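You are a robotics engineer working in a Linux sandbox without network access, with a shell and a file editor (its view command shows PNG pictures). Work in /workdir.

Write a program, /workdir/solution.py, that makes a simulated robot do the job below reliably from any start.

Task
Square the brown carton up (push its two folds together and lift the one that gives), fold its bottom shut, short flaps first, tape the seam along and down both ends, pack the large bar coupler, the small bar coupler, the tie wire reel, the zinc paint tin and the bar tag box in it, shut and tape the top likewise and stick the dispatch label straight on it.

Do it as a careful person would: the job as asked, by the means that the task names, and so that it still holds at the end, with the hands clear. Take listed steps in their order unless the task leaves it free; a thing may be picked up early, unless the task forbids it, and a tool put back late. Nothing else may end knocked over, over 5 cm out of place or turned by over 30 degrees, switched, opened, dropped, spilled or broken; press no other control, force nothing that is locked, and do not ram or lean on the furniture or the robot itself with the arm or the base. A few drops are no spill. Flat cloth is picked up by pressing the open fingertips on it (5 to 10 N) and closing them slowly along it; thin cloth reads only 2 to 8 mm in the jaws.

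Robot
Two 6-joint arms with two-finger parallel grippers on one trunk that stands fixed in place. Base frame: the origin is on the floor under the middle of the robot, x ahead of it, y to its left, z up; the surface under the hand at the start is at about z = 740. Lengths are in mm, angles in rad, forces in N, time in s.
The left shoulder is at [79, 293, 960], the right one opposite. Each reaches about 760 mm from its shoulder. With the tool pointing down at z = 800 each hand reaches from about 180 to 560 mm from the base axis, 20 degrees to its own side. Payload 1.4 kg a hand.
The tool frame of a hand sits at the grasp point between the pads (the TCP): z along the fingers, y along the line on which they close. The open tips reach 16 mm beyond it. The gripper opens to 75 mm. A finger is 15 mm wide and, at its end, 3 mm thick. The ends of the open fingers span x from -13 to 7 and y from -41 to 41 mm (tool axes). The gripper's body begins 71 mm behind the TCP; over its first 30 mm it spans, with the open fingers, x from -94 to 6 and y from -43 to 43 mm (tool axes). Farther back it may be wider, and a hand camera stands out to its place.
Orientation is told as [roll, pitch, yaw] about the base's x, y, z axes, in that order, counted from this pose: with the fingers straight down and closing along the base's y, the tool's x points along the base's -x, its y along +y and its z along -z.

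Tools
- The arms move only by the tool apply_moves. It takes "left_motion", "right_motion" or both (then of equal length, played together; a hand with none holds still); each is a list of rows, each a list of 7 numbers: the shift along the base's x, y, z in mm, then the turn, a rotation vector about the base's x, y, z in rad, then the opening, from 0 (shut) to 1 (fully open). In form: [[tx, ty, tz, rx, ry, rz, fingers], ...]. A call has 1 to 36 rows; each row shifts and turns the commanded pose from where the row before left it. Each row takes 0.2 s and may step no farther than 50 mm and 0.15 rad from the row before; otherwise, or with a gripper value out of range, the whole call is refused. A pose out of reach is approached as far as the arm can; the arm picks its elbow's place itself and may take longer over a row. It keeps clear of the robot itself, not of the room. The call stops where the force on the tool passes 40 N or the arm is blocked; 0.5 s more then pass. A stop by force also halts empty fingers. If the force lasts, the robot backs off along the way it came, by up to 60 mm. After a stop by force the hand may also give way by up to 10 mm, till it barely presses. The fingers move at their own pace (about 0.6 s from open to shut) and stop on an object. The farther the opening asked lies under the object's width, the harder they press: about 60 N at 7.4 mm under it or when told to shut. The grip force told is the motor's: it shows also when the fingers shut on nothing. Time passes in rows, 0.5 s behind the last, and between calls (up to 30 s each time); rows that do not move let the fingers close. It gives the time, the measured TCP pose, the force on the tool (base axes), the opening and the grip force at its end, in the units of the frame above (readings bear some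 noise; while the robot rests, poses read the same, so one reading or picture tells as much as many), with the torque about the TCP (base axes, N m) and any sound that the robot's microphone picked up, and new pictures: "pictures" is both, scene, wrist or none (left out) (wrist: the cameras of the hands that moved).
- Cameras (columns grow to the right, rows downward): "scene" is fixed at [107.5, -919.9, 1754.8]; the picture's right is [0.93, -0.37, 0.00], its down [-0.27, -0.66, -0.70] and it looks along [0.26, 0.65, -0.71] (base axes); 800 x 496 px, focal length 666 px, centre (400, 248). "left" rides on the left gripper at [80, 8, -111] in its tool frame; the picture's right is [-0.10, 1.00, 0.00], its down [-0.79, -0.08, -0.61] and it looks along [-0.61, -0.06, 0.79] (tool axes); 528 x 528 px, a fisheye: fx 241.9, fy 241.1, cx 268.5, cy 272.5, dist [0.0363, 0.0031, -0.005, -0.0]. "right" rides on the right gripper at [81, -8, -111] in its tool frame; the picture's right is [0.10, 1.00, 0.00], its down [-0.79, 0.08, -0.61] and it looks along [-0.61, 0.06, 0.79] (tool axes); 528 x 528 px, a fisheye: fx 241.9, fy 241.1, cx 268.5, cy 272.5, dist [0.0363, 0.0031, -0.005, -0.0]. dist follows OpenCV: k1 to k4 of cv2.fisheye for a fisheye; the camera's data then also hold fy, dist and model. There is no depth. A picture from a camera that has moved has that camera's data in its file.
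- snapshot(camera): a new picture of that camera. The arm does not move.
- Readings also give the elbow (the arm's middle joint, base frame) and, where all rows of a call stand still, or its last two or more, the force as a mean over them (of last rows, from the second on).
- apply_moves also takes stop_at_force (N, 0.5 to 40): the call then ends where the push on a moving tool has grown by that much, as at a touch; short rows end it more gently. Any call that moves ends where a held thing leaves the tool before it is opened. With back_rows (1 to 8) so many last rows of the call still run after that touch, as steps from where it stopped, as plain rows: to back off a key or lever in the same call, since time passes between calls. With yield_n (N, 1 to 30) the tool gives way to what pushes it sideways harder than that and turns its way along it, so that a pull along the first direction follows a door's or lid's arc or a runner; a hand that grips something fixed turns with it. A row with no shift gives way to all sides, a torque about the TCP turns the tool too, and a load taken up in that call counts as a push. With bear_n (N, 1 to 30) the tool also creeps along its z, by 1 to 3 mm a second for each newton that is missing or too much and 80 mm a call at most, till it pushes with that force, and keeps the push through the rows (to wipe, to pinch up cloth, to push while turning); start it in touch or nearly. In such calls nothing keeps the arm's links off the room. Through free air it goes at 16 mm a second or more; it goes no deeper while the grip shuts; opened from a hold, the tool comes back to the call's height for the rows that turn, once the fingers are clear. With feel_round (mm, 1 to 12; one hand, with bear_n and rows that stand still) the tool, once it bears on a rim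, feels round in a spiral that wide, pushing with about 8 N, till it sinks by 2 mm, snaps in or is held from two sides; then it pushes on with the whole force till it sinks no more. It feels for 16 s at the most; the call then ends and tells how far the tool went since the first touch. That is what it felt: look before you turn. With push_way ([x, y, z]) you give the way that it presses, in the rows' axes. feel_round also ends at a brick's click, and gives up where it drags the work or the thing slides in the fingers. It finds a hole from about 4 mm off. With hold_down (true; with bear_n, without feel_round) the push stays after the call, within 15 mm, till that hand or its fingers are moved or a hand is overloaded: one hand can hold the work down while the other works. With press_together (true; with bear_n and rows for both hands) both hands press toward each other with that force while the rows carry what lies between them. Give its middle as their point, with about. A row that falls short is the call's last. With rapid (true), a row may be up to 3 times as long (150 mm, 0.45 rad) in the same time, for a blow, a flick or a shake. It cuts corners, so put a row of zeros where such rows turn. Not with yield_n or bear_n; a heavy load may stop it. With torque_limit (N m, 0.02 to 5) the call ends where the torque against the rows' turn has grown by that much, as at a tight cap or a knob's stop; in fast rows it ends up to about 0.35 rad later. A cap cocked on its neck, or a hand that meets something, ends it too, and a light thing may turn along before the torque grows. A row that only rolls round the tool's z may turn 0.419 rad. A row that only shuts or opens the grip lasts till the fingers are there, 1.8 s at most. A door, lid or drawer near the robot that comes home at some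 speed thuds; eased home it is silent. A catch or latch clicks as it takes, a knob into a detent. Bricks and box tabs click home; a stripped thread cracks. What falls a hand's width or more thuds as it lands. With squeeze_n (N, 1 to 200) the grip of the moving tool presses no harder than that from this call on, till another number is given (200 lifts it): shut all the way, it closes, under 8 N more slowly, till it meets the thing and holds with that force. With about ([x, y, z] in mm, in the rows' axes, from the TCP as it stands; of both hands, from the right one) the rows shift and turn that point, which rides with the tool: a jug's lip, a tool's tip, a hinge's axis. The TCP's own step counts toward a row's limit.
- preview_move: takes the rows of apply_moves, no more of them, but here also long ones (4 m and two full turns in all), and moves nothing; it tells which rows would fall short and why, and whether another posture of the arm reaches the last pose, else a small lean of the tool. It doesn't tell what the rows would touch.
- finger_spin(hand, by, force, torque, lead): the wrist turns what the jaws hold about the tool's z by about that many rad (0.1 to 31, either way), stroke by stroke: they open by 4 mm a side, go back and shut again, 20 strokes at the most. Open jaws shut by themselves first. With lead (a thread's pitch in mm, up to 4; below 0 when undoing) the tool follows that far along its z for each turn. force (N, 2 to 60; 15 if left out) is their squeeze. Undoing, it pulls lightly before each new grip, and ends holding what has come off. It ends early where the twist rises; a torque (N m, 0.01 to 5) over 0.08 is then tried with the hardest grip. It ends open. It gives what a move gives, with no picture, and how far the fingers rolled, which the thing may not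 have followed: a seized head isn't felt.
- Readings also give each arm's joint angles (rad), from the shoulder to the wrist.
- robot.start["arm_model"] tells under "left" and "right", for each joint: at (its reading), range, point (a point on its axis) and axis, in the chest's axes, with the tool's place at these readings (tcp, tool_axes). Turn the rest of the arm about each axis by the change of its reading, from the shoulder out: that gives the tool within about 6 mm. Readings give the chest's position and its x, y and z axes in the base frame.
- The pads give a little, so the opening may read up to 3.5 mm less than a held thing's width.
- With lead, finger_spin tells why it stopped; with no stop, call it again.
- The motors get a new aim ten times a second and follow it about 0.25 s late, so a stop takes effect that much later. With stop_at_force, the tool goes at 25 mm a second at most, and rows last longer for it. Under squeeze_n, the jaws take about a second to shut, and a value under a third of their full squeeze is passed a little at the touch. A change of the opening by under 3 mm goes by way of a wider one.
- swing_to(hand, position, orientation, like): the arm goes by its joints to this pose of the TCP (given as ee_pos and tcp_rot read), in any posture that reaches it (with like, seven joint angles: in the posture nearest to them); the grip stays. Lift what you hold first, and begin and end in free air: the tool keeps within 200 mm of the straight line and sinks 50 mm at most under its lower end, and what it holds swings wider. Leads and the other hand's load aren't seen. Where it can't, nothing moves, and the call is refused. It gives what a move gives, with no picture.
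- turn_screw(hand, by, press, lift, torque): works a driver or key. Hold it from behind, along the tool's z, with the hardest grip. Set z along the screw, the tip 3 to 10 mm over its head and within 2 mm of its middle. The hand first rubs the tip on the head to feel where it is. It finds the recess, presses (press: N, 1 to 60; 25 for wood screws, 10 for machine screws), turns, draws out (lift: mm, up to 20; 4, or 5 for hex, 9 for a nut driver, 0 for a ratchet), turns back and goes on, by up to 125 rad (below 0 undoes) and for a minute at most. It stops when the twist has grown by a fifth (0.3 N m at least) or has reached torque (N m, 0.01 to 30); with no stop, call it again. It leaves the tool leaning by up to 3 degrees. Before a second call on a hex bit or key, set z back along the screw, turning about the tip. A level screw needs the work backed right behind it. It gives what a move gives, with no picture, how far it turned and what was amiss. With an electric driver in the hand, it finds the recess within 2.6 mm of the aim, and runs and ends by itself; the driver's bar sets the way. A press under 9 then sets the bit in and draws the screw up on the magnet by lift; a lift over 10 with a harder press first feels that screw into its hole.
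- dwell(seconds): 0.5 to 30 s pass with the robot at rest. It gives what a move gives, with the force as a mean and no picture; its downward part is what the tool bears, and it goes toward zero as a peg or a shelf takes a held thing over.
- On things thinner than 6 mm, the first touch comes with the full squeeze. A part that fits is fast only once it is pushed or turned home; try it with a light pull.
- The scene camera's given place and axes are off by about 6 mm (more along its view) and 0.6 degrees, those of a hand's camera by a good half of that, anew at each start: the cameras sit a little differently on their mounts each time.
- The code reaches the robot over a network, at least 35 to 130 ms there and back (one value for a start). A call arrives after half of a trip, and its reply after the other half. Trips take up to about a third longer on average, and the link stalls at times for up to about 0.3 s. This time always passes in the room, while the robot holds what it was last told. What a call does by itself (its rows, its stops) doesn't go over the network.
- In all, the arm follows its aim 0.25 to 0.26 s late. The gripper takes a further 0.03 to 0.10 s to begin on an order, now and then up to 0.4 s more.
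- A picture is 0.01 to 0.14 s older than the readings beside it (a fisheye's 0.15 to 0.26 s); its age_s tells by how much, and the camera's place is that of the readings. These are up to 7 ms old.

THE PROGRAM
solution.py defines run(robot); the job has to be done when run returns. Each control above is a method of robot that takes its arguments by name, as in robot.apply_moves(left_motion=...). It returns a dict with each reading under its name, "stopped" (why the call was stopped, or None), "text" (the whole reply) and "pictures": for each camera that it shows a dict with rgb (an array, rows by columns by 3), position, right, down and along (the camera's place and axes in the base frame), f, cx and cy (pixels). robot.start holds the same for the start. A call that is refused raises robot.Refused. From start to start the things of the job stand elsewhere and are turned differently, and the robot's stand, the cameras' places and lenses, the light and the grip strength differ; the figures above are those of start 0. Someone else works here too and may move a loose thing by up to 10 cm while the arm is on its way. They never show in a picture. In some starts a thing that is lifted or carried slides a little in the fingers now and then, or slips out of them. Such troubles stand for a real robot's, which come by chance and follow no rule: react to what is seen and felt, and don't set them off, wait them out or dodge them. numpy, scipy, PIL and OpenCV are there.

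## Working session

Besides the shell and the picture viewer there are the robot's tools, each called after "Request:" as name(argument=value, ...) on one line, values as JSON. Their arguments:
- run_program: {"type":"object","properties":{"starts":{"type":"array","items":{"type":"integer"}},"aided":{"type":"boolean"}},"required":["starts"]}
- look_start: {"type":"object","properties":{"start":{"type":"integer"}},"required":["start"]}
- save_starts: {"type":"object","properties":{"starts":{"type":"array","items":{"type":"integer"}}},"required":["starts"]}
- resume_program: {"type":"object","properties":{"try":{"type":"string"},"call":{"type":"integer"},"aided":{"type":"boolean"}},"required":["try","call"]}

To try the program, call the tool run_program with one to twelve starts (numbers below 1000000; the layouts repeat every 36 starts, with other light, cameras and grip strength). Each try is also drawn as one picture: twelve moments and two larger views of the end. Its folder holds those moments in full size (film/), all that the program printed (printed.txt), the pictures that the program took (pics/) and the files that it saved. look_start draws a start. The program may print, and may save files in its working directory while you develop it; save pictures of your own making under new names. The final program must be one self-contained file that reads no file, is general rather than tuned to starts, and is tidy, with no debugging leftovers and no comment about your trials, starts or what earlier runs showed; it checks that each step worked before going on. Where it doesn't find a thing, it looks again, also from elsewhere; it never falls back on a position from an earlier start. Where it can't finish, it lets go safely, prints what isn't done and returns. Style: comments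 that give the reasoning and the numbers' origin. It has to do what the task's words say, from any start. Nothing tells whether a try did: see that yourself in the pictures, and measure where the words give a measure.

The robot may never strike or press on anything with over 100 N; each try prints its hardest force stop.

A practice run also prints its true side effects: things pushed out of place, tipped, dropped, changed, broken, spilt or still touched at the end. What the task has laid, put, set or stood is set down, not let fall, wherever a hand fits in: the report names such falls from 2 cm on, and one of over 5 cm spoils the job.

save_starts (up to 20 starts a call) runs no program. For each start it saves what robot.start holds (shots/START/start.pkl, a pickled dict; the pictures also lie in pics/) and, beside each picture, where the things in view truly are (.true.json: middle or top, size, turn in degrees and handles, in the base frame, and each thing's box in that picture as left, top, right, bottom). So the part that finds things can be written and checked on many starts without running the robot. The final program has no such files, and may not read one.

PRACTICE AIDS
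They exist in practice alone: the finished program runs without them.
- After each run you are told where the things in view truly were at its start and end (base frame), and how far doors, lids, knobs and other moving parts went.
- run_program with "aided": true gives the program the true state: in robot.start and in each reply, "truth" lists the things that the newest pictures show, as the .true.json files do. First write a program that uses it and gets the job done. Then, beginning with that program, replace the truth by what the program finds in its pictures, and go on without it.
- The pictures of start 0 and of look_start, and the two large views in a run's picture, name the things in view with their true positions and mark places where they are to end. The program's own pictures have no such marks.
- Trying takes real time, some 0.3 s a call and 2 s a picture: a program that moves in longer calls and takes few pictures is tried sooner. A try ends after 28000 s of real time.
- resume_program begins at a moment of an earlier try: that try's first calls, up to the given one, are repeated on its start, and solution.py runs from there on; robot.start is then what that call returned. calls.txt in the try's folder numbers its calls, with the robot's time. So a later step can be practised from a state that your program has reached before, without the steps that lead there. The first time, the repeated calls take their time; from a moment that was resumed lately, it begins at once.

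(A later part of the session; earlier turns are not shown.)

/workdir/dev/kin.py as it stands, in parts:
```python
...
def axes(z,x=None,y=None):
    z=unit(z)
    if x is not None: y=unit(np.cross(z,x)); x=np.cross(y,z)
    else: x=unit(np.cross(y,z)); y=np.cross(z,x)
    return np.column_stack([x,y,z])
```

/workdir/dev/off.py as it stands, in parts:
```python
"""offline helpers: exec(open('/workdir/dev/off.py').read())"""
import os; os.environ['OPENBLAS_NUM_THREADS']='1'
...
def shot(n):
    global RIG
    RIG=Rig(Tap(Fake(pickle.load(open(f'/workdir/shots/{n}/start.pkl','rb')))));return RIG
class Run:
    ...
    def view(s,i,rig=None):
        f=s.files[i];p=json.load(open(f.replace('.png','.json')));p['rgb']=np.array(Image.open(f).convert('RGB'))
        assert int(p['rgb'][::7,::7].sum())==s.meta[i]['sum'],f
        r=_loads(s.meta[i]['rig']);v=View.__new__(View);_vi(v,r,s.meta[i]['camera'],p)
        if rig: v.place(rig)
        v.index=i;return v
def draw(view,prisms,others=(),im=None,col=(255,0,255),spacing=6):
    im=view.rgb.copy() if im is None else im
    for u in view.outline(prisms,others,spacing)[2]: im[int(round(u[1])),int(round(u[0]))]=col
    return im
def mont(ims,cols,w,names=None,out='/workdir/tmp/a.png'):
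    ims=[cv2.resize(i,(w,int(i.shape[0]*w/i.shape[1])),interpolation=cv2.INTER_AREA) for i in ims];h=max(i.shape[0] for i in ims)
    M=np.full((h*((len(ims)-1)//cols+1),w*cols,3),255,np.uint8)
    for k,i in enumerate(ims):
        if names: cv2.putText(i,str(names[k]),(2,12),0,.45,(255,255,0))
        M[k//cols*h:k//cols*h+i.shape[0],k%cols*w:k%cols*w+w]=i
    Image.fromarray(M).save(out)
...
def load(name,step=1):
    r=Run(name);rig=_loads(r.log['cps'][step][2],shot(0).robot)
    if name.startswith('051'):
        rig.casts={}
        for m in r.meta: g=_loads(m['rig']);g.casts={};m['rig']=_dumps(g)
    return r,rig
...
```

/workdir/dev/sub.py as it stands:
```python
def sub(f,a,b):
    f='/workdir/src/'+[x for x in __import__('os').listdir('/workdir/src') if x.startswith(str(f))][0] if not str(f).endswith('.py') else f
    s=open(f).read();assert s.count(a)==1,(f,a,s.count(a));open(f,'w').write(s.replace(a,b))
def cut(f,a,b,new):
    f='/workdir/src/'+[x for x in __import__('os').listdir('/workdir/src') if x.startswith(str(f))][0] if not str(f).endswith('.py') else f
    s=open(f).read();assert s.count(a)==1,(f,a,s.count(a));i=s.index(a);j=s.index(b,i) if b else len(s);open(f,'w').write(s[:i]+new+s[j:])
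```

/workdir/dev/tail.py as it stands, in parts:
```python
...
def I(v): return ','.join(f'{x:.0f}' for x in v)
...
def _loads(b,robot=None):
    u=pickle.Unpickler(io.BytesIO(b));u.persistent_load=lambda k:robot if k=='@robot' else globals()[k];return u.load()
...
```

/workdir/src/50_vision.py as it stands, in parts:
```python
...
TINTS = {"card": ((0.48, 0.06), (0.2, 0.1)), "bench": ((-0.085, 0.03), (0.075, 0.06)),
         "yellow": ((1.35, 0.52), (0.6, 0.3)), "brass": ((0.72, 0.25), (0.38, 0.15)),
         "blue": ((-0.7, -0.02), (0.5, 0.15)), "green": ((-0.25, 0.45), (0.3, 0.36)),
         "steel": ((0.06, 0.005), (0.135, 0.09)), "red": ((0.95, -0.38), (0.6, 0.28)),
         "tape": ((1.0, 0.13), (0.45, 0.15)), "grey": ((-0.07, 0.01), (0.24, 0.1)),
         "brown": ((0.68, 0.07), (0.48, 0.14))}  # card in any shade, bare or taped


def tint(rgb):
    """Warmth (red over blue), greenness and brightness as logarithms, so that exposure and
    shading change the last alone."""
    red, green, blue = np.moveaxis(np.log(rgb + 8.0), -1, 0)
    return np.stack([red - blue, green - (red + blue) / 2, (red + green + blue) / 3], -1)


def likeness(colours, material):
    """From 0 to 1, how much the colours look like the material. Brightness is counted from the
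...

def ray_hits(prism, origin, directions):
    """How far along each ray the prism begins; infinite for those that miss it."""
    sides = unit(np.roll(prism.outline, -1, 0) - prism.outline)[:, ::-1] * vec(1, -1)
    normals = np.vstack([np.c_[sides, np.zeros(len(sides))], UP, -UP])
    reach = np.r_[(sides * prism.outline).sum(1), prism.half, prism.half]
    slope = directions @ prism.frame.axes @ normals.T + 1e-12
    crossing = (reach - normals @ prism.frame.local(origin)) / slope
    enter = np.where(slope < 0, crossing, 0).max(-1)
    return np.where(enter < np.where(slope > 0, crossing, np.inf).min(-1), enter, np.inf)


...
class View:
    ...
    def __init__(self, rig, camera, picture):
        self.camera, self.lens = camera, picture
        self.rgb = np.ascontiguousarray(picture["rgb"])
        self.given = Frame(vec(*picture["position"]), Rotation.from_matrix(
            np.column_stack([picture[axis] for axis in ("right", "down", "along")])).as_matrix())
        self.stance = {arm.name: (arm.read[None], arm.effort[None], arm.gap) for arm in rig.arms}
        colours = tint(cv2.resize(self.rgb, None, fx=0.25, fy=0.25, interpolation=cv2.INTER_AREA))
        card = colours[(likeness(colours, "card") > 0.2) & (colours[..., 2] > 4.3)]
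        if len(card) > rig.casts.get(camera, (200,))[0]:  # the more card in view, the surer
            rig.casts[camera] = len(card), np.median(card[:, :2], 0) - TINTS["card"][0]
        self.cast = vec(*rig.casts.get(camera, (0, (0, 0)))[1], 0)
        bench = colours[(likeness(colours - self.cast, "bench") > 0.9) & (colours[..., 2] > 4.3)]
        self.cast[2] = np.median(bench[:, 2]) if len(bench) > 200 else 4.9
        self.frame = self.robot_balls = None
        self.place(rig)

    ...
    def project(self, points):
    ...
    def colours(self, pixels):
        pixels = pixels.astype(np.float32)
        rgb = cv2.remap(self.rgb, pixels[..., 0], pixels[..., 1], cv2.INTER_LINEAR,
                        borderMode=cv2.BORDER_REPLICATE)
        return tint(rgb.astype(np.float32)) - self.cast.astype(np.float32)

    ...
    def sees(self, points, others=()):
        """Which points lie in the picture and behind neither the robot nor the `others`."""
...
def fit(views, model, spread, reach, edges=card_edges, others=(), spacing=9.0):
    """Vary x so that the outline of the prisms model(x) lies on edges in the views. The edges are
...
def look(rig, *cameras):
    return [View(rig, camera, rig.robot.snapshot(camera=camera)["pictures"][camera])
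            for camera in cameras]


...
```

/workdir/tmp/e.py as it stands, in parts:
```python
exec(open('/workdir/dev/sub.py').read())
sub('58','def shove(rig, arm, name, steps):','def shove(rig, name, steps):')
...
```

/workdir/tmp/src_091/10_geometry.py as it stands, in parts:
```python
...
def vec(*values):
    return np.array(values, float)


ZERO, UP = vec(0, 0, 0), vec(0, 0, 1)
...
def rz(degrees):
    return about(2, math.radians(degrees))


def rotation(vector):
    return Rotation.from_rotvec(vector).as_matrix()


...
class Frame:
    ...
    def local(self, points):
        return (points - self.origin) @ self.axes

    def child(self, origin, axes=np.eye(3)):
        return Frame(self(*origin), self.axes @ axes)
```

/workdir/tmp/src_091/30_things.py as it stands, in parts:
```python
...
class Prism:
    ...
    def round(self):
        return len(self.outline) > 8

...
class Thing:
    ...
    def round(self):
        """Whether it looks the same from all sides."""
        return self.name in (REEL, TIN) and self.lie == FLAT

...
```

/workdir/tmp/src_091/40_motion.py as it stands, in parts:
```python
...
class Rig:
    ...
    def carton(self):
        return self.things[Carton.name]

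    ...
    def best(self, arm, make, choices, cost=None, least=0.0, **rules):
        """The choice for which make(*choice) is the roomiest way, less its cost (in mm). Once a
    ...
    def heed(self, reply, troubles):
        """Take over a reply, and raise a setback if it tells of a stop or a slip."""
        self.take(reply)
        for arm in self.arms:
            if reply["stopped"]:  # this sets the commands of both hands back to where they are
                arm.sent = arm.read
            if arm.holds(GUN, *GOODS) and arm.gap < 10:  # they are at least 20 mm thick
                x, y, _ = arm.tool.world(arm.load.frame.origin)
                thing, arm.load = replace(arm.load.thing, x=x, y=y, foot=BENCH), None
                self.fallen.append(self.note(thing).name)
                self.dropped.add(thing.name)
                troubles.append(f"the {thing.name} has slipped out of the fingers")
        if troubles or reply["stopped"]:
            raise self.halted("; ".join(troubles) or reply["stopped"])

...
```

```bash
cd /workdir && cat src/55_calibrate.py
```

```text
# ---------------------------------------------------------------------------------------------
# Calibrating on the flat carton
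# ---------------------------------------------------------------------------------------------

SCENE_SPREAD = vec(6, 6, 10, 0.01, 0.01, 0.01)  # the task gives 6 mm and 0.6 degrees
VIEW_SCATTER = vec(0.7, 0.7, 0.7, 0.003, 0.003, 0.003)  # play in the joints, blur of the edges
WORKPLACE = ((0, -900), (950, 550))  # all that the arms can reach, and a little more


@dataclass(frozen=True)
class Sighting:
    """The carton's frame in the frame of one view's camera, and weights for its errors."""
    view: View
    frame: Frame
    weights: np.ndarray


def spot_flat_carton(views):
    """The flat carton, to a centimetre or so: a card-coloured rectangle of its size."""
    outline = patch(10, 2 * (LONG_RIM + FLAP), LENGTH + WIDTH)
    score, x, y, yaw = Plan(views, *WORKPLACE, 6).match([(outline, "card")], range(-90, 90, 3))
    return Carton(x, y, yaw) if score > 0.45 else None


def sight(rig, view, reach):
    """Fit the carton to one view in all six degrees of freedom."""
    frame, prisms = rig.carton.frame, rig.carton.prisms()

    def moved(x):
        new = frame.child(x[:3], rotation(x[3:]))
        return [replace(prism, frame=new.child(frame.local(prism.frame.origin),
                                               frame.axes.T @ prism.frame.axes))
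                for prism in prisms]
    result = fit([view], moved, [reach] * 3 + [reach / 600] * 3, reach)
    if result.support < 0.6 or result.count < 40:
        return None
    found = frame.child(result.x[:3], rotation(result.x[3:]))
    # Neighbouring points of an edge err alike, so six of them count as one.
    loose = np.diag([1e-4] * 3 + [1.0] * 3)
    scatter = np.linalg.inv(result.information + loose) * 1.5 + np.diag(VIEW_SCATTER ** 2)
    return Sighting(view, Frame(view.frame.local(found.origin), view.frame.axes.T @ found.axes),
                    np.linalg.cholesky(np.linalg.inv(scatter)).T)


def adjust(rig, sightings):
    """Find the faults of arms and cameras with which all sightings put the carton in one place.
    It returns the sightings that then fit within three times their expected scatter."""
    if not sightings:
        return []
    carton, n = rig.carton, len(FAULT_SPREAD)
    groups = [[s for s in sightings if s.view.camera == camera]
              for camera in ("left", "right", "scene")]

    def placed(x):
        return replace(carton, x=carton.x + x[-3], y=carton.y + x[-2], yaw=carton.yaw + x[-1])

    def residuals(x):
        cameras = []
        for i, arm in enumerate(rig.arms):
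            if groups[i]:
                cameras += hand_cameras(arm, [s.view for s in groups[i]],
                                        USUAL_FAULTS + x[i * n:i * n + n])
        cameras += [s.view.given.child(x[-9:-6], rotation(x[-6:-3])) for s in groups[2]]
        frame, ordered = placed(x).frame, sum(groups, [])
        found = [camera.child(s.frame.origin, s.frame.axes) for camera, s in zip(cameras, ordered)]
        errors = np.c_[frame.local(np.array([f.origin for f in found])),
                       turn_between(frame.axes, np.array([f.axes for f in found])) @ frame.axes]
        return np.concatenate([s.weights @ error for s, error in zip(ordered, errors)])

    x = np.r_[rig.left.faults - USUAL_FAULTS, rig.right.faults - USUAL_FAULTS,
              rig.scene_faults, ZERO]
    for scale in (8, 2.5):
        x, _ = robust_step(residuals, x, np.r_[FAULT_SPREAD, FAULT_SPREAD, SCENE_SPREAD,
                                               50, 50, 10], scale)
    rig.left.faults, rig.right.faults = USUAL_FAULTS + x[:n], USUAL_FAULTS + x[n:2 * n]
    rig.scene_faults = x[-9:-3]
    misfit = np.sqrt((residuals(x).reshape(-1, 6) ** 2).mean(1))
    rig.note(placed(x))
    return list(itertools.compress(sum(groups, []), misfit < 3))


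def vantages(rig, arm, target, berth, aside=0):
    """Random aims, with their joint angles, from which the hand's camera sees the target. Given
    `aside`, they lie so far to the arm's own side of it, which keeps the two arms apart."""
    draw, aims = rig.random.uniform, []
    for _ in range(1500):
        axes = pointing(-arm.side * draw(-50, 100), draw(15, 90), draw(-150, 150))
        near = target + vec(draw(-100, 100), arm.side * draw(aside - 110, 170), draw(0, 100))
        aim = Aim(near - draw(110, 300) * axes[:, 2], axes, arm.aim.gap if arm.load else 0)
        # The fingers hide what lies far to their side of the camera's view.
        sight_line = unit(aim.tool.local(target) - HAND_BODY[-1, :3])
        if (abs(sight_line[1]) < 0.5 and -0.3 < sight_line[0] < 0.15
                and (not aside or arm.side * (aim.point - target)[1] > aside)):
            aims.append(aim)
    q, spare = arm.solve(aims)
    good = np.flatnonzero(spare > 0.2)
    good = good[rig.gauge(arm, beside=not aside)(q[good], 0) > berth] if len(good) else good
    if not len(good):
        raise Setback(f"the {arm.name} camera cannot get a view")
    return [aims[i] for i in good], q[good]


def tour(rig, arm, count, berth):
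    """Views of the carton with joint angles as unlike as can be: only then can the offsets of the
    six joints be told apart."""
    aims, q = vantages(rig, arm, rig.carton.frame.origin, berth, aside=110)
    here, weights = arm.true_joints()[0], vec(2, 2, 1.5, 1, 1.2, 0.5)
    chosen, ordered = [], []
    for _ in range(count):
        chosen.append(norm((q[:, None] - np.vstack([here, *q[chosen]])) * weights).min(1).argmax())
    while chosen:  # always on to the nearest one
        chosen.sort(key=lambda i: -np.abs(q[i] - here).max())
        here = q[chosen[-1]]
        ordered.append(aims[chosen.pop()])
    return ordered


def calibrate(rig, views):
    """Calibrate on the flat carton. It adds to `views` those that it takes."""
    # Until the things are found, keep above the tallest of them everywhere, and away from the
    # instruction board, which stands a hand's width behind the carton.
    rig.fixtures = [block("things", Frame(BENCH * UP, np.eye(3)), (3e3, 3e3, 2 * SIZES[FEEDER][2]))]
    rig.things = {}
    carton = spot_flat_carton(views)
    if carton is None:
        rig.travel({arm: vantages(rig, arm, vec(400, 0, BENCH), 80, 110)[0][0] for arm in rig.arms})
        raise Setback("no flat carton is to be seen")
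    rig.fixtures.append(block("board", rig.note(carton).ground.child((370, 0, 150)), (240, 520, 320)))
    sightings = []
    for count, berth, reach in ((4, 50, 45), (6, 20, 20)):  # the second round can go nearer
        new = []
        for aims in zip(*[tour(rig, arm, count, berth) for arm in rig.arms]):
            rig.travel(dict(zip(rig.arms, aims)), berth)
            new += look(rig, "left", "right")
        new += look(rig, "scene")
        views += new
        sightings += filter(None, (sight(rig, view, reach) for view in new))
        good = [sighting.view for sighting in adjust(rig, sightings)]
        for arm in rig.arms:  # this fails, too, if someone has moved the carton meanwhile
            fits = [view in good for view in new if view.camera == arm.name]
            if np.mean(fits) < 0.6 or not any(view in good for view in new[-3:-1]):
                raise Setback("the views of the carton do not agree")
    for view in views:
        view.place(rig)
```

```bash
cd /workdir && grep -l "search .* 74[5-9] " runs/08*/out.txt runs/091*/out.txt | while read f; do grep -q "slipped" $f && echo -n "$f: " && grep "SETBACK.*slipped" $f | sed "s/, '_move2.*//; s/has slipped out of the fingers//; s/, 'follow.*//" | grep -v "take_up\|tape" | cut -c1-120 | tr '\n' '|' && echo; done | grep SETBACK; cat > tmp/chk9.py <<'E'
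exec(open('/workdir/dev/off.py').read())
r=Run('092_start55');ims=[];names=[]
for i in list(range(0,12))+list(range(18,27)):
    rig=r.rig(max(i,3));v=r.view(i,rig)
    frame,prisms=rig.carton.frame,rig.carton.prisms()
    def moved(x):
        new = frame.child(x[:3], rotation(x[3:]))
        return [replace(prism, frame=new.child(frame.local(prism.frame.origin),frame.axes.T @ prism.frame.axes)) for prism in prisms]
    res=fit([v],moved,[45]*3+[45/600]*3,45)
    print(i,v.camera,'%.2f'%res.support,res.count,I(res.x[:3]),I(np.degrees(res.x[3:])),v.cast.round(2).tolist(),I([rig.carton.x,rig.carton.y,rig.carton.yaw]))
    if i<12: ims.append(draw(v,moved(res.x),im=draw(v,prisms,spacing=2),col=(0,255,0),spacing=2));names.append(i)
mont(ims,4,330,names)
E
python3 tmp/chk9.py
```

```text
runs/084_start5/out.txt: SETBACK 43 the tie wire reel  ['square_up:1907', 'make_room:2750', 'shift:2729', 'travel:930'|SETBACK 315 the tie wire reel  ['pack:2855', 'line_up:1716', 'travel:930'|
runs/084_start9/out.txt: SETBACK 290 the large bar coupler  ['pack:2855', 'line_up:1716', 'travel:930'|
runs/089_start33/out.txt: SETBACK 49 a fingertip slipped off its fold ['square_up:1992', 'unfold:1966']|
runs/091_start42/out.txt: SETBACK 66 a fingertip slipped off its fold ['square_up:2001', 'unfold:1975']|
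0 scene 1.00 153 -3,-0,3 0,-0,0 [0.04, -0.0, 5.12] 462,-168,15
1 left 0.95 129 1,-26,3 1,4,1 [0.01, -0.0, 5.21] 462,-168,15
2 right 0.00 128 0,0,0 0,0,0 [0.0, 0.0, 4.97] 462,-168,15
3 left 1.00 151 -1,-10,5 1,4,-2 [0.01, 0.0, 5.09] 462,-168,15
4 right 0.00 111 0,0,0 0,0,0 [0.0, 0.0, 5.02] 462,-168,15
5 left 1.00 173 -22,15,-21 2,-0,-3 [0.01, 0.0, 4.97] 462,-168,15
6 right 0.01 111 0,0,0 0,0,0 [0.0, 0.0, 4.9] 462,-168,15
7 left 1.00 136 -25,-0,2 1,4,-3 [0.01, 0.0, 5.12] 462,-168,15
8 right 0.02 125 0,0,0 0,0,0 [0.0, 0.0, 4.9] 462,-168,15
9 left 1.00 201 -18,16,-4 1,1,-4 [0.02, 0.0, 5.15] 462,-168,15
10 right 0.01 179 0,0,0 0,0,0 [0.0, 0.0, 4.78] 462,-168,15
11 scene 1.00 154 -1,0,3 1,-0,0 [0.04, -0.0, 5.11] 462,-168,15
18 left 1.00 159 1,1,2 1,0,-0 [0.02, 0.0, 5.2] 474,-174,15
19 right 0.02 160 0,0,0 0,0,0 [0.0, 0.0, 4.9] 474,-174,15
20 left 1.00 165 -2,4,1 1,0,-0 [0.02, 0.0, 5.1] 474,-174,15
21 right 0.00 126 0,0,0 0,0,0 [0.0, 0.0, 4.9] 474,-174,15
22 left 0.99 163 1,2,1 1,-0,0 [0.02, 0.0, 4.99] 474,-174,15
23 right 0.02 113 0,0,0 0,0,0 [0.0, 0.0, 4.9] 474,-174,15
24 left 0.97 108 -1,3,0 1,-0,-0 [0.02, 0.0, 5.06] 474,-174,15
25 right 0.02 116 0,0,0 0,0,0 [0.0, 0.0, 5.0] 474,-174,15
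26 scene 1.00 189 -1,1,3 1,-0,0 [0.04, -0.0, 5.11] 474,-174,15
```

View /workdir/tmp/a.png

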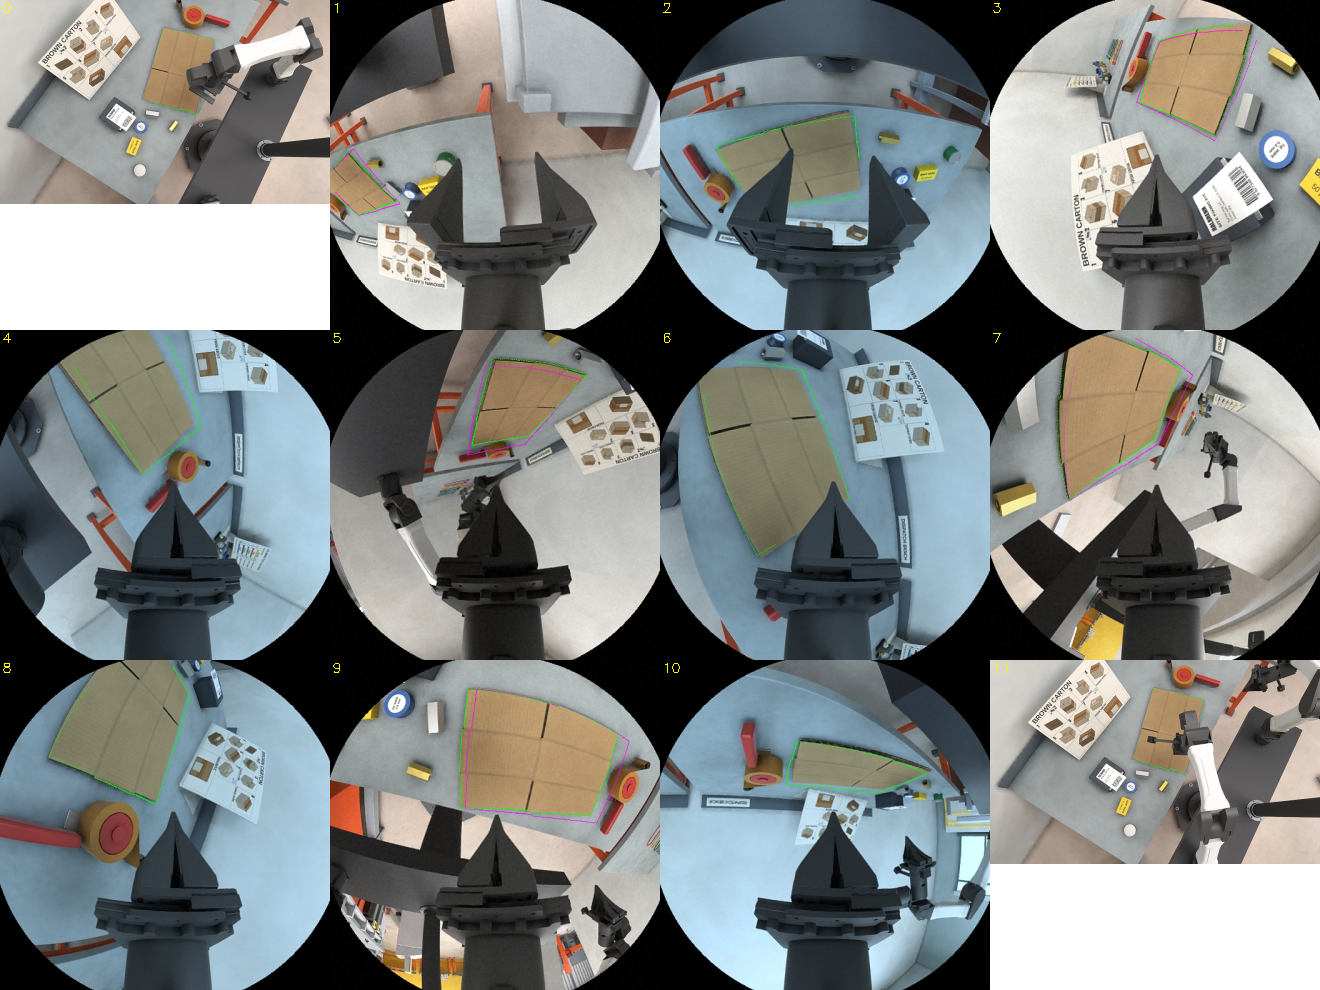

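Request:
save_starts(starts=[1000,1001,1002,1003,1004,1005,1006,1007,1008,1009,1010,1011,1012,1013,1014,1015,1016,1017,1018,1019])

```text
shots/1000: start.pkl, pics/000_scene.true.json, pics/000_right.true.json, pics/000_left.true.json
shots/1001: start.pkl, pics/000_scene.true.json, pics/000_right.true.json, pics/000_left.true.json
shots/1002: start.pkl, pics/000_scene.true.json, pics/000_right.true.json, pics/000_left.true.json
shots/1003: start.pkl, pics/000_scene.true.json, pics/000_right.true.json, pics/000_left.true.json
shots/1004: start.pkl, pics/000_scene.true.json, pics/000_right.true.json, pics/000_left.true.json
shots/1005: start.pkl, pics/000_scene.true.json, pics/000_right.true.json, pics/000_left.true.json
shots/1006: start.pkl, pics/000_scene.true.json, pics/000_right.true.json, pics/000_left.true.json
shots/1007: start.pkl, pics/000_scene.true.json, pics/000_right.true.json, pics/000_left.true.json
shots/1008: start.pkl, pics/000_scene.true.json, pics/000_right.true.json, pics/000_left.true.json
shots/1009: start.pkl, pics/000_scene.true.json, pics/000_right.true.json, pics/000_left.true.json
shots/1010: start.pkl, pics/000_scene.true.json, pics/000_right.true.json, pics/000_left.true.json
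shots/1011: start.pkl, pics/000_scene.true.json, pics/000_right.true.json, pics/000_left.true.json
shots/1012: start.pkl, pics/000_scene.true.json, pics/000_right.true.json, pics/000_left.true.json
shots/1013: start.pkl, pics/000_scene.true.json, pics/000_right.true.json, pics/000_left.true.json
shots/1014: start.pkl, pics/000_scene.true.json, pics/000_right.true.json, pics/000_left.true.json
shots/1015: start.pkl, pics/000_scene.true.json, pics/000_right.true.json, pics/000_left.true.json
shots/1016: start.pkl, pics/000_scene.true.json, pics/000_right.true.json, pics/000_left.true.json
shots/1017: start.pkl, pics/000_scene.true.json, pics/000_right.true.json, pics/000_left.true.json
shots/1018: start.pkl, pics/000_scene.true.json, pics/000_right.true.json, pics/000_left.true.json
shots/1019: start.pkl, pics/000_scene.true.json, pics/000_right.true.json, pics/000_left.true.json
```

Request:
save_starts(starts=[1020,1021,1022,1023,1024,1025,1026,1027,1028,1029,1030,1031,1032,1033,1034,1035,1036,1037,1038,1039])

```text
shots/1020: start.pkl, pics/000_scene.true.json, pics/000_right.true.json, pics/000_left.true.json
shots/1021: start.pkl, pics/000_scene.true.json, pics/000_right.true.json, pics/000_left.true.json
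shots/1022: start.pkl, pics/000_scene.true.json, pics/000_right.true.json, pics/000_left.true.json
shots/1023: start.pkl, pics/000_scene.true.json, pics/000_right.true.json, pics/000_left.true.json
shots/1024: start.pkl, pics/000_scene.true.json, pics/000_right.true.json, pics/000_left.true.json
shots/1025: start.pkl, pics/000_scene.true.json, pics/000_right.true.json, pics/000_left.true.json
shots/1026: start.pkl, pics/000_scene.true.json, pics/000_right.true.json, pics/000_left.true.json
shots/1027: start.pkl, pics/000_scene.true.json, pics/000_right.true.json, pics/000_left.true.json
shots/1028: start.pkl, pics/000_scene.true.json, pics/000_right.true.json, pics/000_left.true.json
shots/1029: start.pkl, pics/000_scene.true.json, pics/000_right.true.json, pics/000_left.true.json
shots/1030: start.pkl, pics/000_scene.true.json, pics/000_right.true.json, pics/000_left.true.json
shots/1031: start.pkl, pics/000_scene.true.json, pics/000_right.true.json, pics/000_left.true.json
shots/1032: start.pkl, pics/000_scene.true.json, pics/000_right.true.json, pics/000_left.true.json
shots/1033: start.pkl, pics/000_scene.true.json, pics/000_right.true.json, pics/000_left.true.json
shots/1034: start.pkl, pics/000_scene.true.json, pics/000_right.true.json, pics/000_left.true.json
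shots/1035: start.pkl, pics/000_scene.true.json, pics/000_right.true.json, pics/000_left.true.json
shots/1036: start.pkl, pics/000_scene.true.json, pics/000_right.true.json, pics/000_left.true.json
shots/1037: start.pkl, pics/000_scene.true.json, pics/000_right.true.json, pics/000_left.true.json
shots/1038: start.pkl, pics/000_scene.true.json, pics/000_right.true.json, pics/000_left.true.json
shots/1039: start.pkl, pics/000_scene.true.json, pics/000_right.true.json, pics/000_left.true.json
```

Request:
save_starts(starts=[1040,1041,1042,1043,1044,1045,1046,1047,1048,1049,1050,1051,1052,1053,1054,1055,1056,1057,1058,1059])

```text
shots/1040: start.pkl, pics/000_scene.true.json, pics/000_right.true.json, pics/000_left.true.json
shots/1041: start.pkl, pics/000_scene.true.json, pics/000_right.true.json, pics/000_left.true.json
shots/1042: start.pkl, pics/000_scene.true.json, pics/000_right.true.json, pics/000_left.true.json
shots/1043: start.pkl, pics/000_scene.true.json, pics/000_right.true.json, pics/000_left.true.json
shots/1044: start.pkl, pics/000_scene.true.json, pics/000_right.true.json, pics/000_left.true.json
shots/1045: start.pkl, pics/000_scene.true.json, pics/000_right.true.json, pics/000_left.true.json
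shots/1046: start.pkl, pics/000_scene.true.json, pics/000_right.true.json, pics/000_left.true.json
shots/1047: start.pkl, pics/000_scene.true.json, pics/000_right.true.json, pics/000_left.true.json
shots/1048: start.pkl, pics/000_scene.true.json, pics/000_right.true.json, pics/000_left.true.json
shots/1049: start.pkl, pics/000_scene.true.json, pics/000_right.true.json, pics/000_left.true.json
shots/1050: start.pkl, pics/000_scene.true.json, pics/000_right.true.json, pics/000_left.true.json
shots/1051: start.pkl, pics/000_scene.true.json, pics/000_right.true.json, pics/000_left.true.json
shots/1052: start.pkl, pics/000_scene.true.json, pics/000_right.true.json, pics/000_left.true.json
shots/1053: start.pkl, pics/000_scene.true.json, pics/000_right.true.json, pics/000_left.true.json
shots/1054: start.pkl, pics/000_scene.true.json, pics/000_right.true.json, pics/000_left.true.json
shots/1055: start.pkl, pics/000_scene.true.json, pics/000_right.true.json, pics/000_left.true.json
shots/1056: start.pkl, pics/000_scene.true.json, pics/000_right.true.json, pics/000_left.true.json
shots/1057: start.pkl, pics/000_scene.true.json, pics/000_right.true.json, pics/000_left.true.json
shots/1058: start.pkl, pics/000_scene.true.json, pics/000_right.true.json, pics/000_left.true.json
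shots/1059: start.pkl, pics/000_scene.true.json, pics/000_right.true.json, pics/000_left.true.json
```

Request:
save_starts(starts=[55,1060,1061,1062,1063,1064,1065,1066,1067,1068,1069,1070,1071,1072,1073,1074,1075,1076,1077,1078])

```text
shots/55: start.pkl, pics/000_scene.true.json, pics/000_right.true.json, pics/000_left.true.json
shots/1060: start.pkl, pics/000_scene.true.json, pics/000_right.true.json, pics/000_left.true.json
shots/1061: start.pkl, pics/000_scene.true.json, pics/000_right.true.json, pics/000_left.true.json
shots/1062: start.pkl, pics/000_scene.true.json, pics/000_right.true.json, pics/000_left.true.json
shots/1063: start.pkl, pics/000_scene.true.json, pics/000_right.true.json, pics/000_left.true.json
shots/1064: start.pkl, pics/000_scene.true.json, pics/000_right.true.json, pics/000_left.true.json
shots/1065: start.pkl, pics/000_scene.true.json, pics/000_right.true.json, pics/000_left.true.json
shots/1066: start.pkl, pics/000_scene.true.json, pics/000_right.true.json, pics/000_left.true.json
shots/1067: start.pkl, pics/000_scene.true.json, pics/000_right.true.json, pics/000_left.true.json
shots/1068: start.pkl, pics/000_scene.true.json, pics/000_right.true.json, pics/000_left.true.json
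shots/1069: start.pkl, pics/000_scene.true.json, pics/000_right.true.json, pics/000_left.true.json
shots/1070: start.pkl, pics/000_scene.true.json, pics/000_right.true.json, pics/000_left.true.json
shots/1071: start.pkl, pics/000_scene.true.json, pics/000_right.true.json, pics/000_left.true.json
shots/1072: start.pkl, pics/000_scene.true.json, pics/000_right.true.json, pics/000_left.true.json
shots/1073: start.pkl, pics/000_scene.true.json, pics/000_right.true.json, pics/000_left.true.json
shots/1074: start.pkl, pics/000_scene.true.json, pics/000_right.true.json, pics/000_left.true.json
shots/1075: start.pkl, pics/000_scene.true.json, pics/000_right.true.json, pics/000_left.true.json
shots/1076: start.pkl, pics/000_scene.true.json, pics/000_right.true.json, pics/000_left.true.json
shots/1077: start.pkl, pics/000_scene.true.json, pics/000_right.true.json, pics/000_left.true.json
shots/1078: start.pkl, pics/000_scene.true.json, pics/000_right.true.json, pics/000_left.true.json
```

```bash
cd /workdir && cat > tmp/cast1.py <<'E'
exec(open('/workdir/dev/off.py').read())
D=[]
for n in sorted(int(os.path.basename(d)) for d in glob.glob('/workdir/shots/*')):
    rig=shot(n);T={}
    for f in glob.glob(f'/workdir/shots/{n}/pics/*.true.json'):
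        j=json.load(open(f))
        for t in (j if isinstance(j,list) else j.get('things',j.get('truth'))): T[t['name']]=t
    c=T.get('brown carton') or T.get('brown carton left wall')
    it=T.get('brown carton inside top') or c
    yaw=it['yaw']+90;mid=vec(*c['centre'])-(80 if 'brown carton' in T else 115)*rz(yaw)[:,1]
    P=np.array([mid+rz(yaw)@vec(x,y,8) for x in range(-90,91,15) for y in range(-150,151,15)])
    B=np.array([mid+rz(yaw)@vec(x,y,0) for x in range(-100,200,15) for y in (*range(270,500,15),*range(-400,-260,15))])
    for v in look(rig,'scene','left','right'):
        old=v.cast.copy();v.cast=ZERO;s=v.sees(P);b=v.sees(B)
        tr=np.median(v.colours(v.project(P[s])[None])[0],0) if s.sum()>30 else np.full(3,np.nan)
        be=np.median(v.colours(v.project(B[b])[None])[0],0) if b.sum()>30 else np.full(3,np.nan)
        D.append((n,v.camera,tr,be,old,cv2.resize(v.rgb,None,fx=.25,fy=.25,interpolation=cv2.INTER_AREA),s.mean()))
pickle.dump(D,open('/workdir/tmp/casts.pkl','wb'))
np.set_printoptions(precision=2)
tr=np.array([d[2] for d in D]);be=np.array([d[3] for d in D]);old=np.array([d[4] for d in D])
print(len(D));pc=[0,1,5,25,50,75,95,99,100]
for nm,x in(('w',tr[:,0]-.48),('g',tr[:,1]-.06),('b',tr[:,2]),('dw',tr[:,0]-be[:,0]),('dg',tr[:,1]-be[:,1]),('bench b',be[:,2]),('err',old[:,0]-tr[:,0]+.48)): print(nm,np.nanpercentile(x,pc))
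bad=np.argsort(-np.nan_to_num(np.abs(old[:,0]-tr[:,0]+.48)))[:12]
for i in bad: print(*D[i][:5],'%.2f'%D[i][6])
ext=[*np.argsort(np.nan_to_num(tr[:,0],nan=.5))[[0,1,2,-3,-2,-1]],*np.argsort(np.nan_to_num(tr[:,2],nan=4.8))[[0,1,2,-3,-2,-1]]]
mont([D[i][5] for i in [*bad,*ext]],8,160,[f'{D[i][0]}{D[i][1][0]}' for i in [*bad,*ext]])
E
python3 tmp/cast1.py
```

```text
Traceback (most recent call last):
  File "/workdir/tmp/cast1.py", line 10, in <module>
    yaw=it['yaw']+90;mid=vec(*c['centre'])-(80 if 'brown carton' in T else 115)*rz(yaw)[:,1]
        ~~^^^^^^^
KeyError: 'yaw'
```

View /workdir/tmp/a.png

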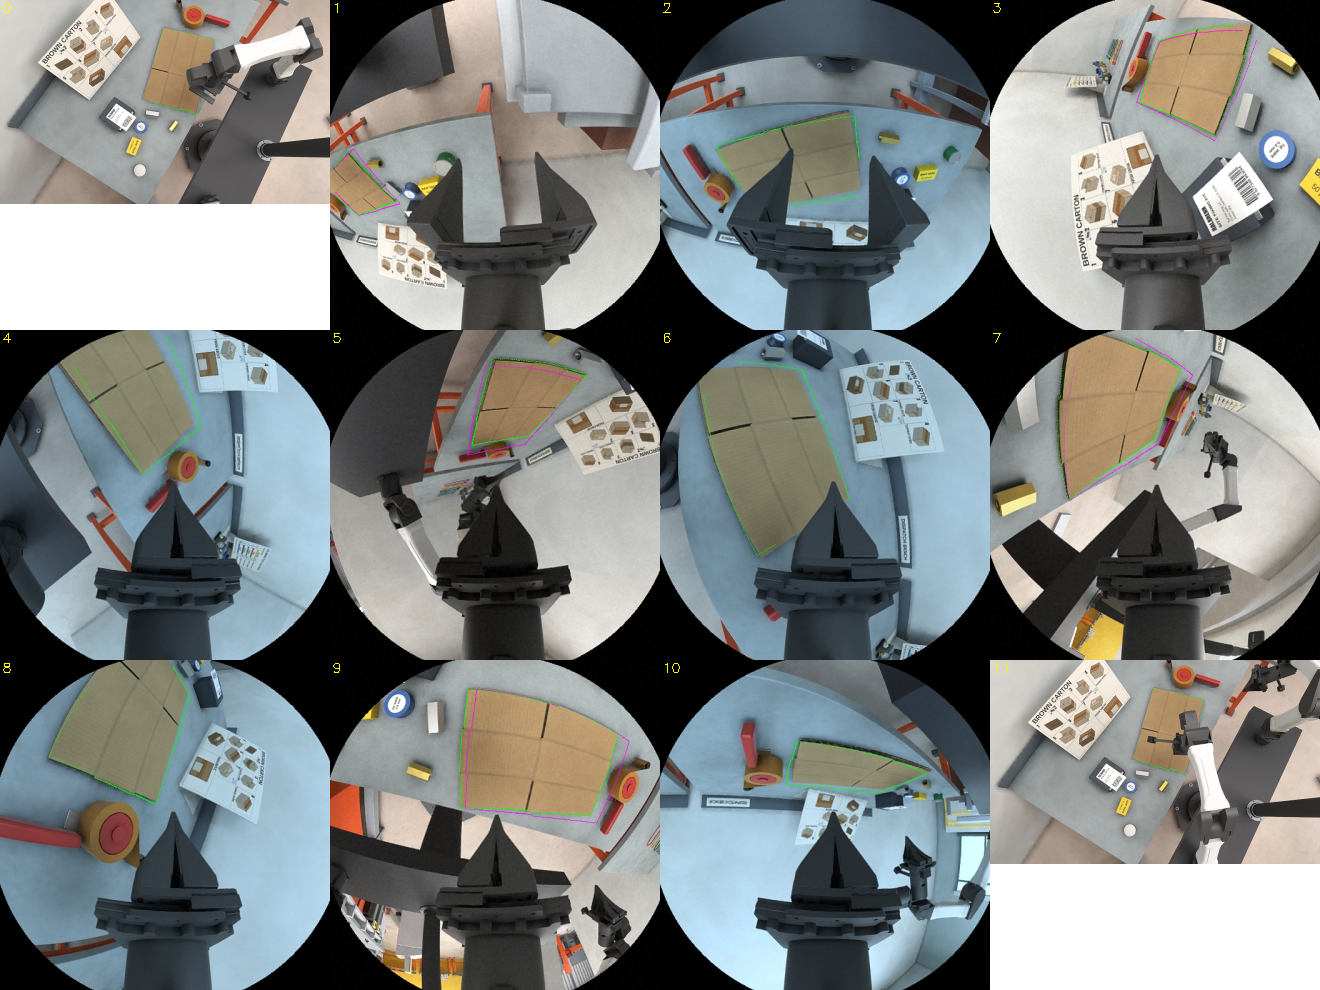

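```bash
cd /workdir && sed -i "s/    it=T.get('brown carton inside top') or c/    it=T.get('brown carton inside top') or c\n    if not c or 'yaw' not in it: print('skip',n);continue/" tmp/cast1.py && python3 tmp/cast1.py
```

```text
skip 3
skip 13
skip 23
skip 27
skip 35
skip 1006
skip 1011
skip 1021
skip 1047
skip 1057
skip 1069
315
w [-0.26 -0.1  -0.06 -0.01  0.02  0.06  0.11  0.15  0.18]
g [-0.06 -0.03 -0.02 -0.01 -0.    0.01  0.01  0.02  0.03]
b [4.54 4.56 4.63 4.73 4.8  4.87 4.98 5.07 5.34]
dw [0.37 0.46 0.53 0.55 0.55 0.56 0.57 0.57 0.58]
dg [0.02 0.02 0.03 0.03 0.03 0.04 0.04 0.04 0.05]
bench b [4.56 4.63 4.73 4.85 4.93 5.01 5.14 5.27 5.46]
err [-0.08 -0.01 -0.01 -0.   -0.   -0.    0.    0.01  0.26]
55 right [0.22 0.09 4.79] [-0.32  0.05  4.88] [0.  0.  4.9] 0.61
1034 left [0.66 0.03 4.77] [ 0.11 -0.01  5.01] [ 0.1  -0.04  4.9 ] 0.84
1027 scene [0.49 0.06 4.77] [-0.07  0.02  5.04] [-0.   -0.    5.05] 0.40
21 scene [0.55 0.07 4.71] [0.02 0.03 4.74] [0.06 0.   4.96] 0.56
1016 scene [0.61 0.05 4.57] [0.04 0.01 4.85] [ 0.11 -0.02  4.92] 0.60
1026 scene [0.63 0.03 4.77] [ 0.08 -0.    5.09] [ 0.14 -0.03  5.13] 0.50
12 scene [0.54 0.05 4.77] [-0.03  0.02  5.06] [ 0.05 -0.01  5.06] 0.41
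1051 scene [0.61 0.07 4.79] [0.05 0.03 4.93] [0.12 0.   4.95] 0.51
1008 scene [0.54 0.06 4.8 ] [-0.03  0.03  5.03] [ 0.05 -0.    5.08] 0.44
1061 left [0.53 0.05 4.9 ] [-0.02  0.02  4.99] [ 0.06 -0.01  5.06] 0.64
1061 scene [0.55 0.07 4.62] [-0.03  0.03  4.88] [0.06 0.   4.9 ] 1.00
1030 scene [0.61 0.06 4.78] [0.04 0.03 4.92] [0.12 0.   5.06] 0.91
```

```bash
cd /workdir && python3 - <<'E'
exec(open('/workdir/dev/sub.py').read())
sub(50,'''        card = colours[(likeness(colours, "card") > 0.2) & (colours[..., 2] > 4.3)]
        if len(card) > rig.casts.get(camera, (200,))[0]:  # the more card in view, the surer
            rig.casts[camera] = len(card), np.median(card[:, :2], 0) - TINTS["card"][0]
        self.cast = vec(*rig.casts.get(camera, (0, (0, 0)))[1], 0)
        bench = colours[(likeness(colours - self.cast, "bench") > 0.9) & (colours[..., 2] > 4.3)]
''','''        colours = colours[colours[..., 2] > 4.3]  # dark places have no tint to speak of
        card = card_among(colours) if rig.bench is None else []  # as long as it is flat and evenly lit
        if len(card) > rig.casts.get(camera, (200,))[0]:  # the more card in view, the surer
            rig.casts[camera] = len(card), np.median(card[:, :2], 0) - TINTS["card"][0]
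        self.cast = vec(*rig.casts.get(camera, (0, (0, 0)))[1], 0)
        bench = colours[likeness(colours - self.cast, "bench") > 0.9]
''')
sub(50,'''def ray_hits(''','''def card_among(colours):
    """Those of a picture's colours that are card, under whichever cast shows most of both card
    and bench."""
    shifted = colours - np.arange(-0.4, 0.33, 0.03)[:, None, None] * vec(1, -0.1, 0)
    card, bench = (likeness(shifted, material) > 0.9 for material in ("card", "bench"))
    return colours[card[np.argmax(card.sum(1) * bench.sum(1))]]


def ray_hits(''')
E
cat > tmp/cast2.py <<'E'
exec(open('/workdir/dev/off.py').read())
np.set_printoptions(precision=3)
D=pickle.load(open('/workdir/tmp/casts.pkl','rb'))
for extra in (0,-0.25,0.2):
    E=[]
    for n,c,tr,be,old,im,s in D:
        k=tint(im)+extra*vec(1,-.05,0);k=card_among(k[k[...,2]>4.3])
        if len(k)>200 and s>0: E.append((abs(np.median(k[:,0])-extra-tr[0]),n,c))
    print(extra,len(E),[(round(float(e),2),n,c) for e,n,c in sorted(x for x in E if x[0]==x[0])[-5:]])
ch=[];ch2=[]
for d in sorted(glob.glob('/workdir/runs/09[12]_*')):
    r=Run(os.path.basename(d));cps=r.log['cps'];best={}
    for i in range(min(25,len(r.meta))):
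        k=tint(cv2.resize(np.array(Image.open(r.files[i]).convert('RGB')),None,fx=.25,fy=.25,interpolation=cv2.INTER_AREA));k=card_among(k[k[...,2]>4.3]);c=r.meta[i]['camera']
        if len(k)>best.get(c,(200,))[0]: best[c]=len(k),np.median(k[:,:2],0)-TINTS['card'][0]
    b=_loads(cps[max(cps)][2]).casts
    if len(b)<3: print(d,best);continue
    ch2+=[best[c][1]-b[c][1] for c in b]
print(np.percentile(ch2,[0,5,50,95,100],axis=0).T)
E
python3 tmp/cast2.py
```

```text
0 307 [(0.01, 26, 'right'), (0.01, 1027, 'scene'), (0.01, 1007, 'left'), (0.01, 1061, 'left'), (0.01, 1039, 'left')]
-0.25 305 [(0.01, 1024, 'left'), (0.01, 1073, 'left'), (0.01, 1027, 'scene'), (0.01, 1039, 'left'), (0.02, 1061, 'left')]
0.2 308 [(0.01, 21, 'scene'), (0.01, 26, 'right'), (0.01, 1027, 'scene'), (0.01, 1039, 'left'), (0.01, 1061, 'left')]
/workdir/runs/092_start55 {'scene': (1465, array([ 0.041, -0.003])), 'left': (2453, array([0.019, 0.003])), 'right': (3177, array([-0.262,  0.03 ]))}
[[-0.045 -0.028  0.001  0.02   0.085]
 [-0.01  -0.005  0.001  0.007  0.012]]
```

```bash
cd /workdir && python3 - <<'E'
exec(open('/workdir/dev/sub.py').read())
sub(50,'''        card = card_among(colours) if rig.bench is None else []  # as long as it is flat and evenly lit
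        if len(card) > rig.casts.get(camera, (200,))[0]:  # the more card in view, the surer
            rig.casts[camera] = len(card), np.median(card[:, :2], 0) - TINTS["card"][0]
        self.cast = vec(*rig.casts.get(camera, (0, (0, 0)))[1], 0)
''','''        if rig.bench is None:  # during the survey the carton is flat and evenly lit
            rig.casts[camera] = max(rig.casts.get(camera, NO_CAST), colour_cast(colours))
        self.cast = vec(*rig.casts.get(camera, NO_CAST)[1], 0)
''')
cut(50,'def card_among','def ray_hits(','''def colour_cast(colours):
    """The cast under which a picture shows most of both card and bench. It returns how many pixels
    bear it out, and its warmth and greenness."""
    shifted = colours - np.arange(-0.4, 0.33, 0.03)[:, None, None] * vec(1, -0.1, 0)
    card, bench = (likeness(shifted, material) > 0.9 for material in ("card", "bench"))
    counts = np.minimum(card.sum(1), bench.sum(1))
    if counts.max() < 150:
        return NO_CAST
    return counts.max(), tuple(np.median(colours[card[counts.argmax()], :2], 0) - TINTS["card"][0])


''')
sub(50,'''         "brown": ((0.68, 0.07), (0.48, 0.14))}  # card in any shade, bare or taped
''','''         "brown": ((0.68, 0.07), (0.48, 0.14))}  # card in any shade, bare or taped
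NO_CAST = 0, (0, 0)
''')
E
grep -n "def colour_cast" -A16 src/50_vision.py | tail -6
cat > tmp/cast2.py <<'E'
exec(open('/workdir/dev/off.py').read())
np.set_printoptions(precision=3)
D=pickle.load(open('/workdir/tmp/casts.pkl','rb'))
for extra in (0,-0.25,0.2):
    E=[];N=[]
    for n,c,tr,be,old,im,s in D:
        k=tint(im)+extra*vec(1,-.05,0);cnt,cast=colour_cast(k[k[...,2]>4.3])
        if cnt: (E if tr[0]==tr[0] else N).append((abs(cast[0]+.48-extra-(tr[0] if tr[0]==tr[0] else be[0]+.55)),n,c,int(cnt)))
    print(extra,len(E),[(round(float(e),2),*x) for e,*x in sorted(E)[-4:]+N])
ch2=[];W=[]
for d in sorted(glob.glob('/workdir/runs/09[12]_*')):
    r=Run(os.path.basename(d));cps=r.log['cps'];al={}
    for i in range(min(25,len(r.meta))):
        k=tint(cv2.resize(np.array(Image.open(r.files[i]).convert('RGB')),None,fx=.25,fy=.25,interpolation=cv2.INTER_AREA));al.setdefault(r.meta[i]['camera'],[]).append(colour_cast(k[k[...,2]>4.3]))
    for c,l in al.items():
        m=np.median([x[1][0] for x in l if x[0]]);ch2.append(max(l)[1][0]-m);W+=[(round(x[1][0]-m,2),int(x[0]),int(max(l)[0])) for x in l if x[0] and abs(x[1][0]-m)>.03]
print(np.percentile(ch2,[0,5,50,95,100]),W)
E
python3 tmp/cast2.py
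```

```text
46-def ray_hits(prism, origin, directions):
47-    """How far along each ray the prism begins; infinite for those that miss it."""
48-    sides = unit(np.roll(prism.outline, -1, 0) - prism.outline)[:, ::-1] * vec(1, -1)
49-    normals = np.vstack([np.c_[sides, np.zeros(len(sides))], UP, -UP])
50-    reach = np.r_[(sides * prism.outline).sum(1), prism.half, prism.half]
51-    slope = directions @ prism.frame.axes @ normals.T + 1e-12
0 308 [(0.01, 21, 'scene', 1090), (0.01, 1061, 'left', 358), (0.01, 1039, 'left', 311), (0.01, 1027, 'scene', 946)]
-0.25 305 [(0.01, 21, 'scene', 1071), (0.01, 1061, 'left', 361), (0.01, 1027, 'scene', 912), (0.01, 1039, 'left', 308)]
0.2 307 [(0.01, 21, 'scene', 1088), (0.01, 1061, 'left', 366), (0.01, 1039, 'left', 194), (0.01, 1027, 'scene', 951)]
[-0.005 -0.002  0.001  0.007  0.009] []
```

```bash
cd /workdir && cat > tmp/cast3.py <<'E'
exec(open('/workdir/dev/off.py').read())
np.set_printoptions(precision=2)
D=pickle.load(open('/workdir/tmp/casts.pkl','rb'));S=[];ims=[]
for n,c,tr,be,old,im,s in D:
    im=np.array(Image.open(f'/workdir/shots/{n}/pics/000_{c}.png').convert('RGB'));g=im.astype(np.float32).mean(2);ims.append(im)
    m=cv2.erode((g>70).astype(np.uint8),np.ones((5,5)))>0
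    noise=1.48*np.median(np.abs(g-cv2.blur(g,(3,3)))[m])
    def gr(x): return np.hypot(cv2.Sobel(x,-1,1,0),cv2.Sobel(x,-1,0,1))
    mm=cv2.erode((cv2.blur(g,(5,5))>12).astype(np.uint8),np.ones((15,15)))>0
    sharp=np.percentile(gr(g)[mm],99.5)/np.percentile(gr(cv2.GaussianBlur(g,(0,0),2))[mm],99.5)
    S.append((noise,sharp,np.nan_to_num(be[2],nan=4.9)))
S=np.array(S);print(np.percentile(S,[0,1,5,25,50,75,95,99,100],axis=0).T)
ids=[*np.argsort(S[:,2])[[-1,-2,-3,0]],*np.argsort(S[:,1])[:2],*np.argsort(S[:,0])[-2:]]
print([(D[i][0],D[i][1],S[i].round(2).tolist()) for i in ids])
mont([ims[i] for i in ids],4,300,[f'{D[i][0]}{D[i][1][0]}' for i in ids])
E
python3 tmp/cast3.py
```

```text
[[0.55 0.6  0.66 0.82 1.1  1.43 1.92 2.08 2.08]
 [1.71 1.74 1.87 2.11 2.39 2.7  3.31 3.53 3.77]
 [4.56 4.63 4.73 4.85 4.93 5.01 5.14 5.27 5.46]]
[(26, 'right', [1.5299999713897705, 2.2300000190734863, 5.460000038146973]), (1001, 'scene', [1.100000023841858, 3.190000057220459, 5.449999809265137]), (20, 'left', [1.3700000047683716, 2.059999942779541, 5.269999980926514]), (1054, 'right', [1.3700000047683716, 2.6700000762939453, 4.559999942779541]), (1026, 'left', [0.6000000238418579, 1.7100000381469727, 5.059999942779541]), (1056, 'right', [1.2599999904632568, 1.7300000190734863, 4.800000190734863]), (1012, 'scene', [2.0799999237060547, 2.859999895095825, 4.909999847412109]), (26, 'scene', [2.0799999237060547, 2.700000047683716, 5.110000133514404])]
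```

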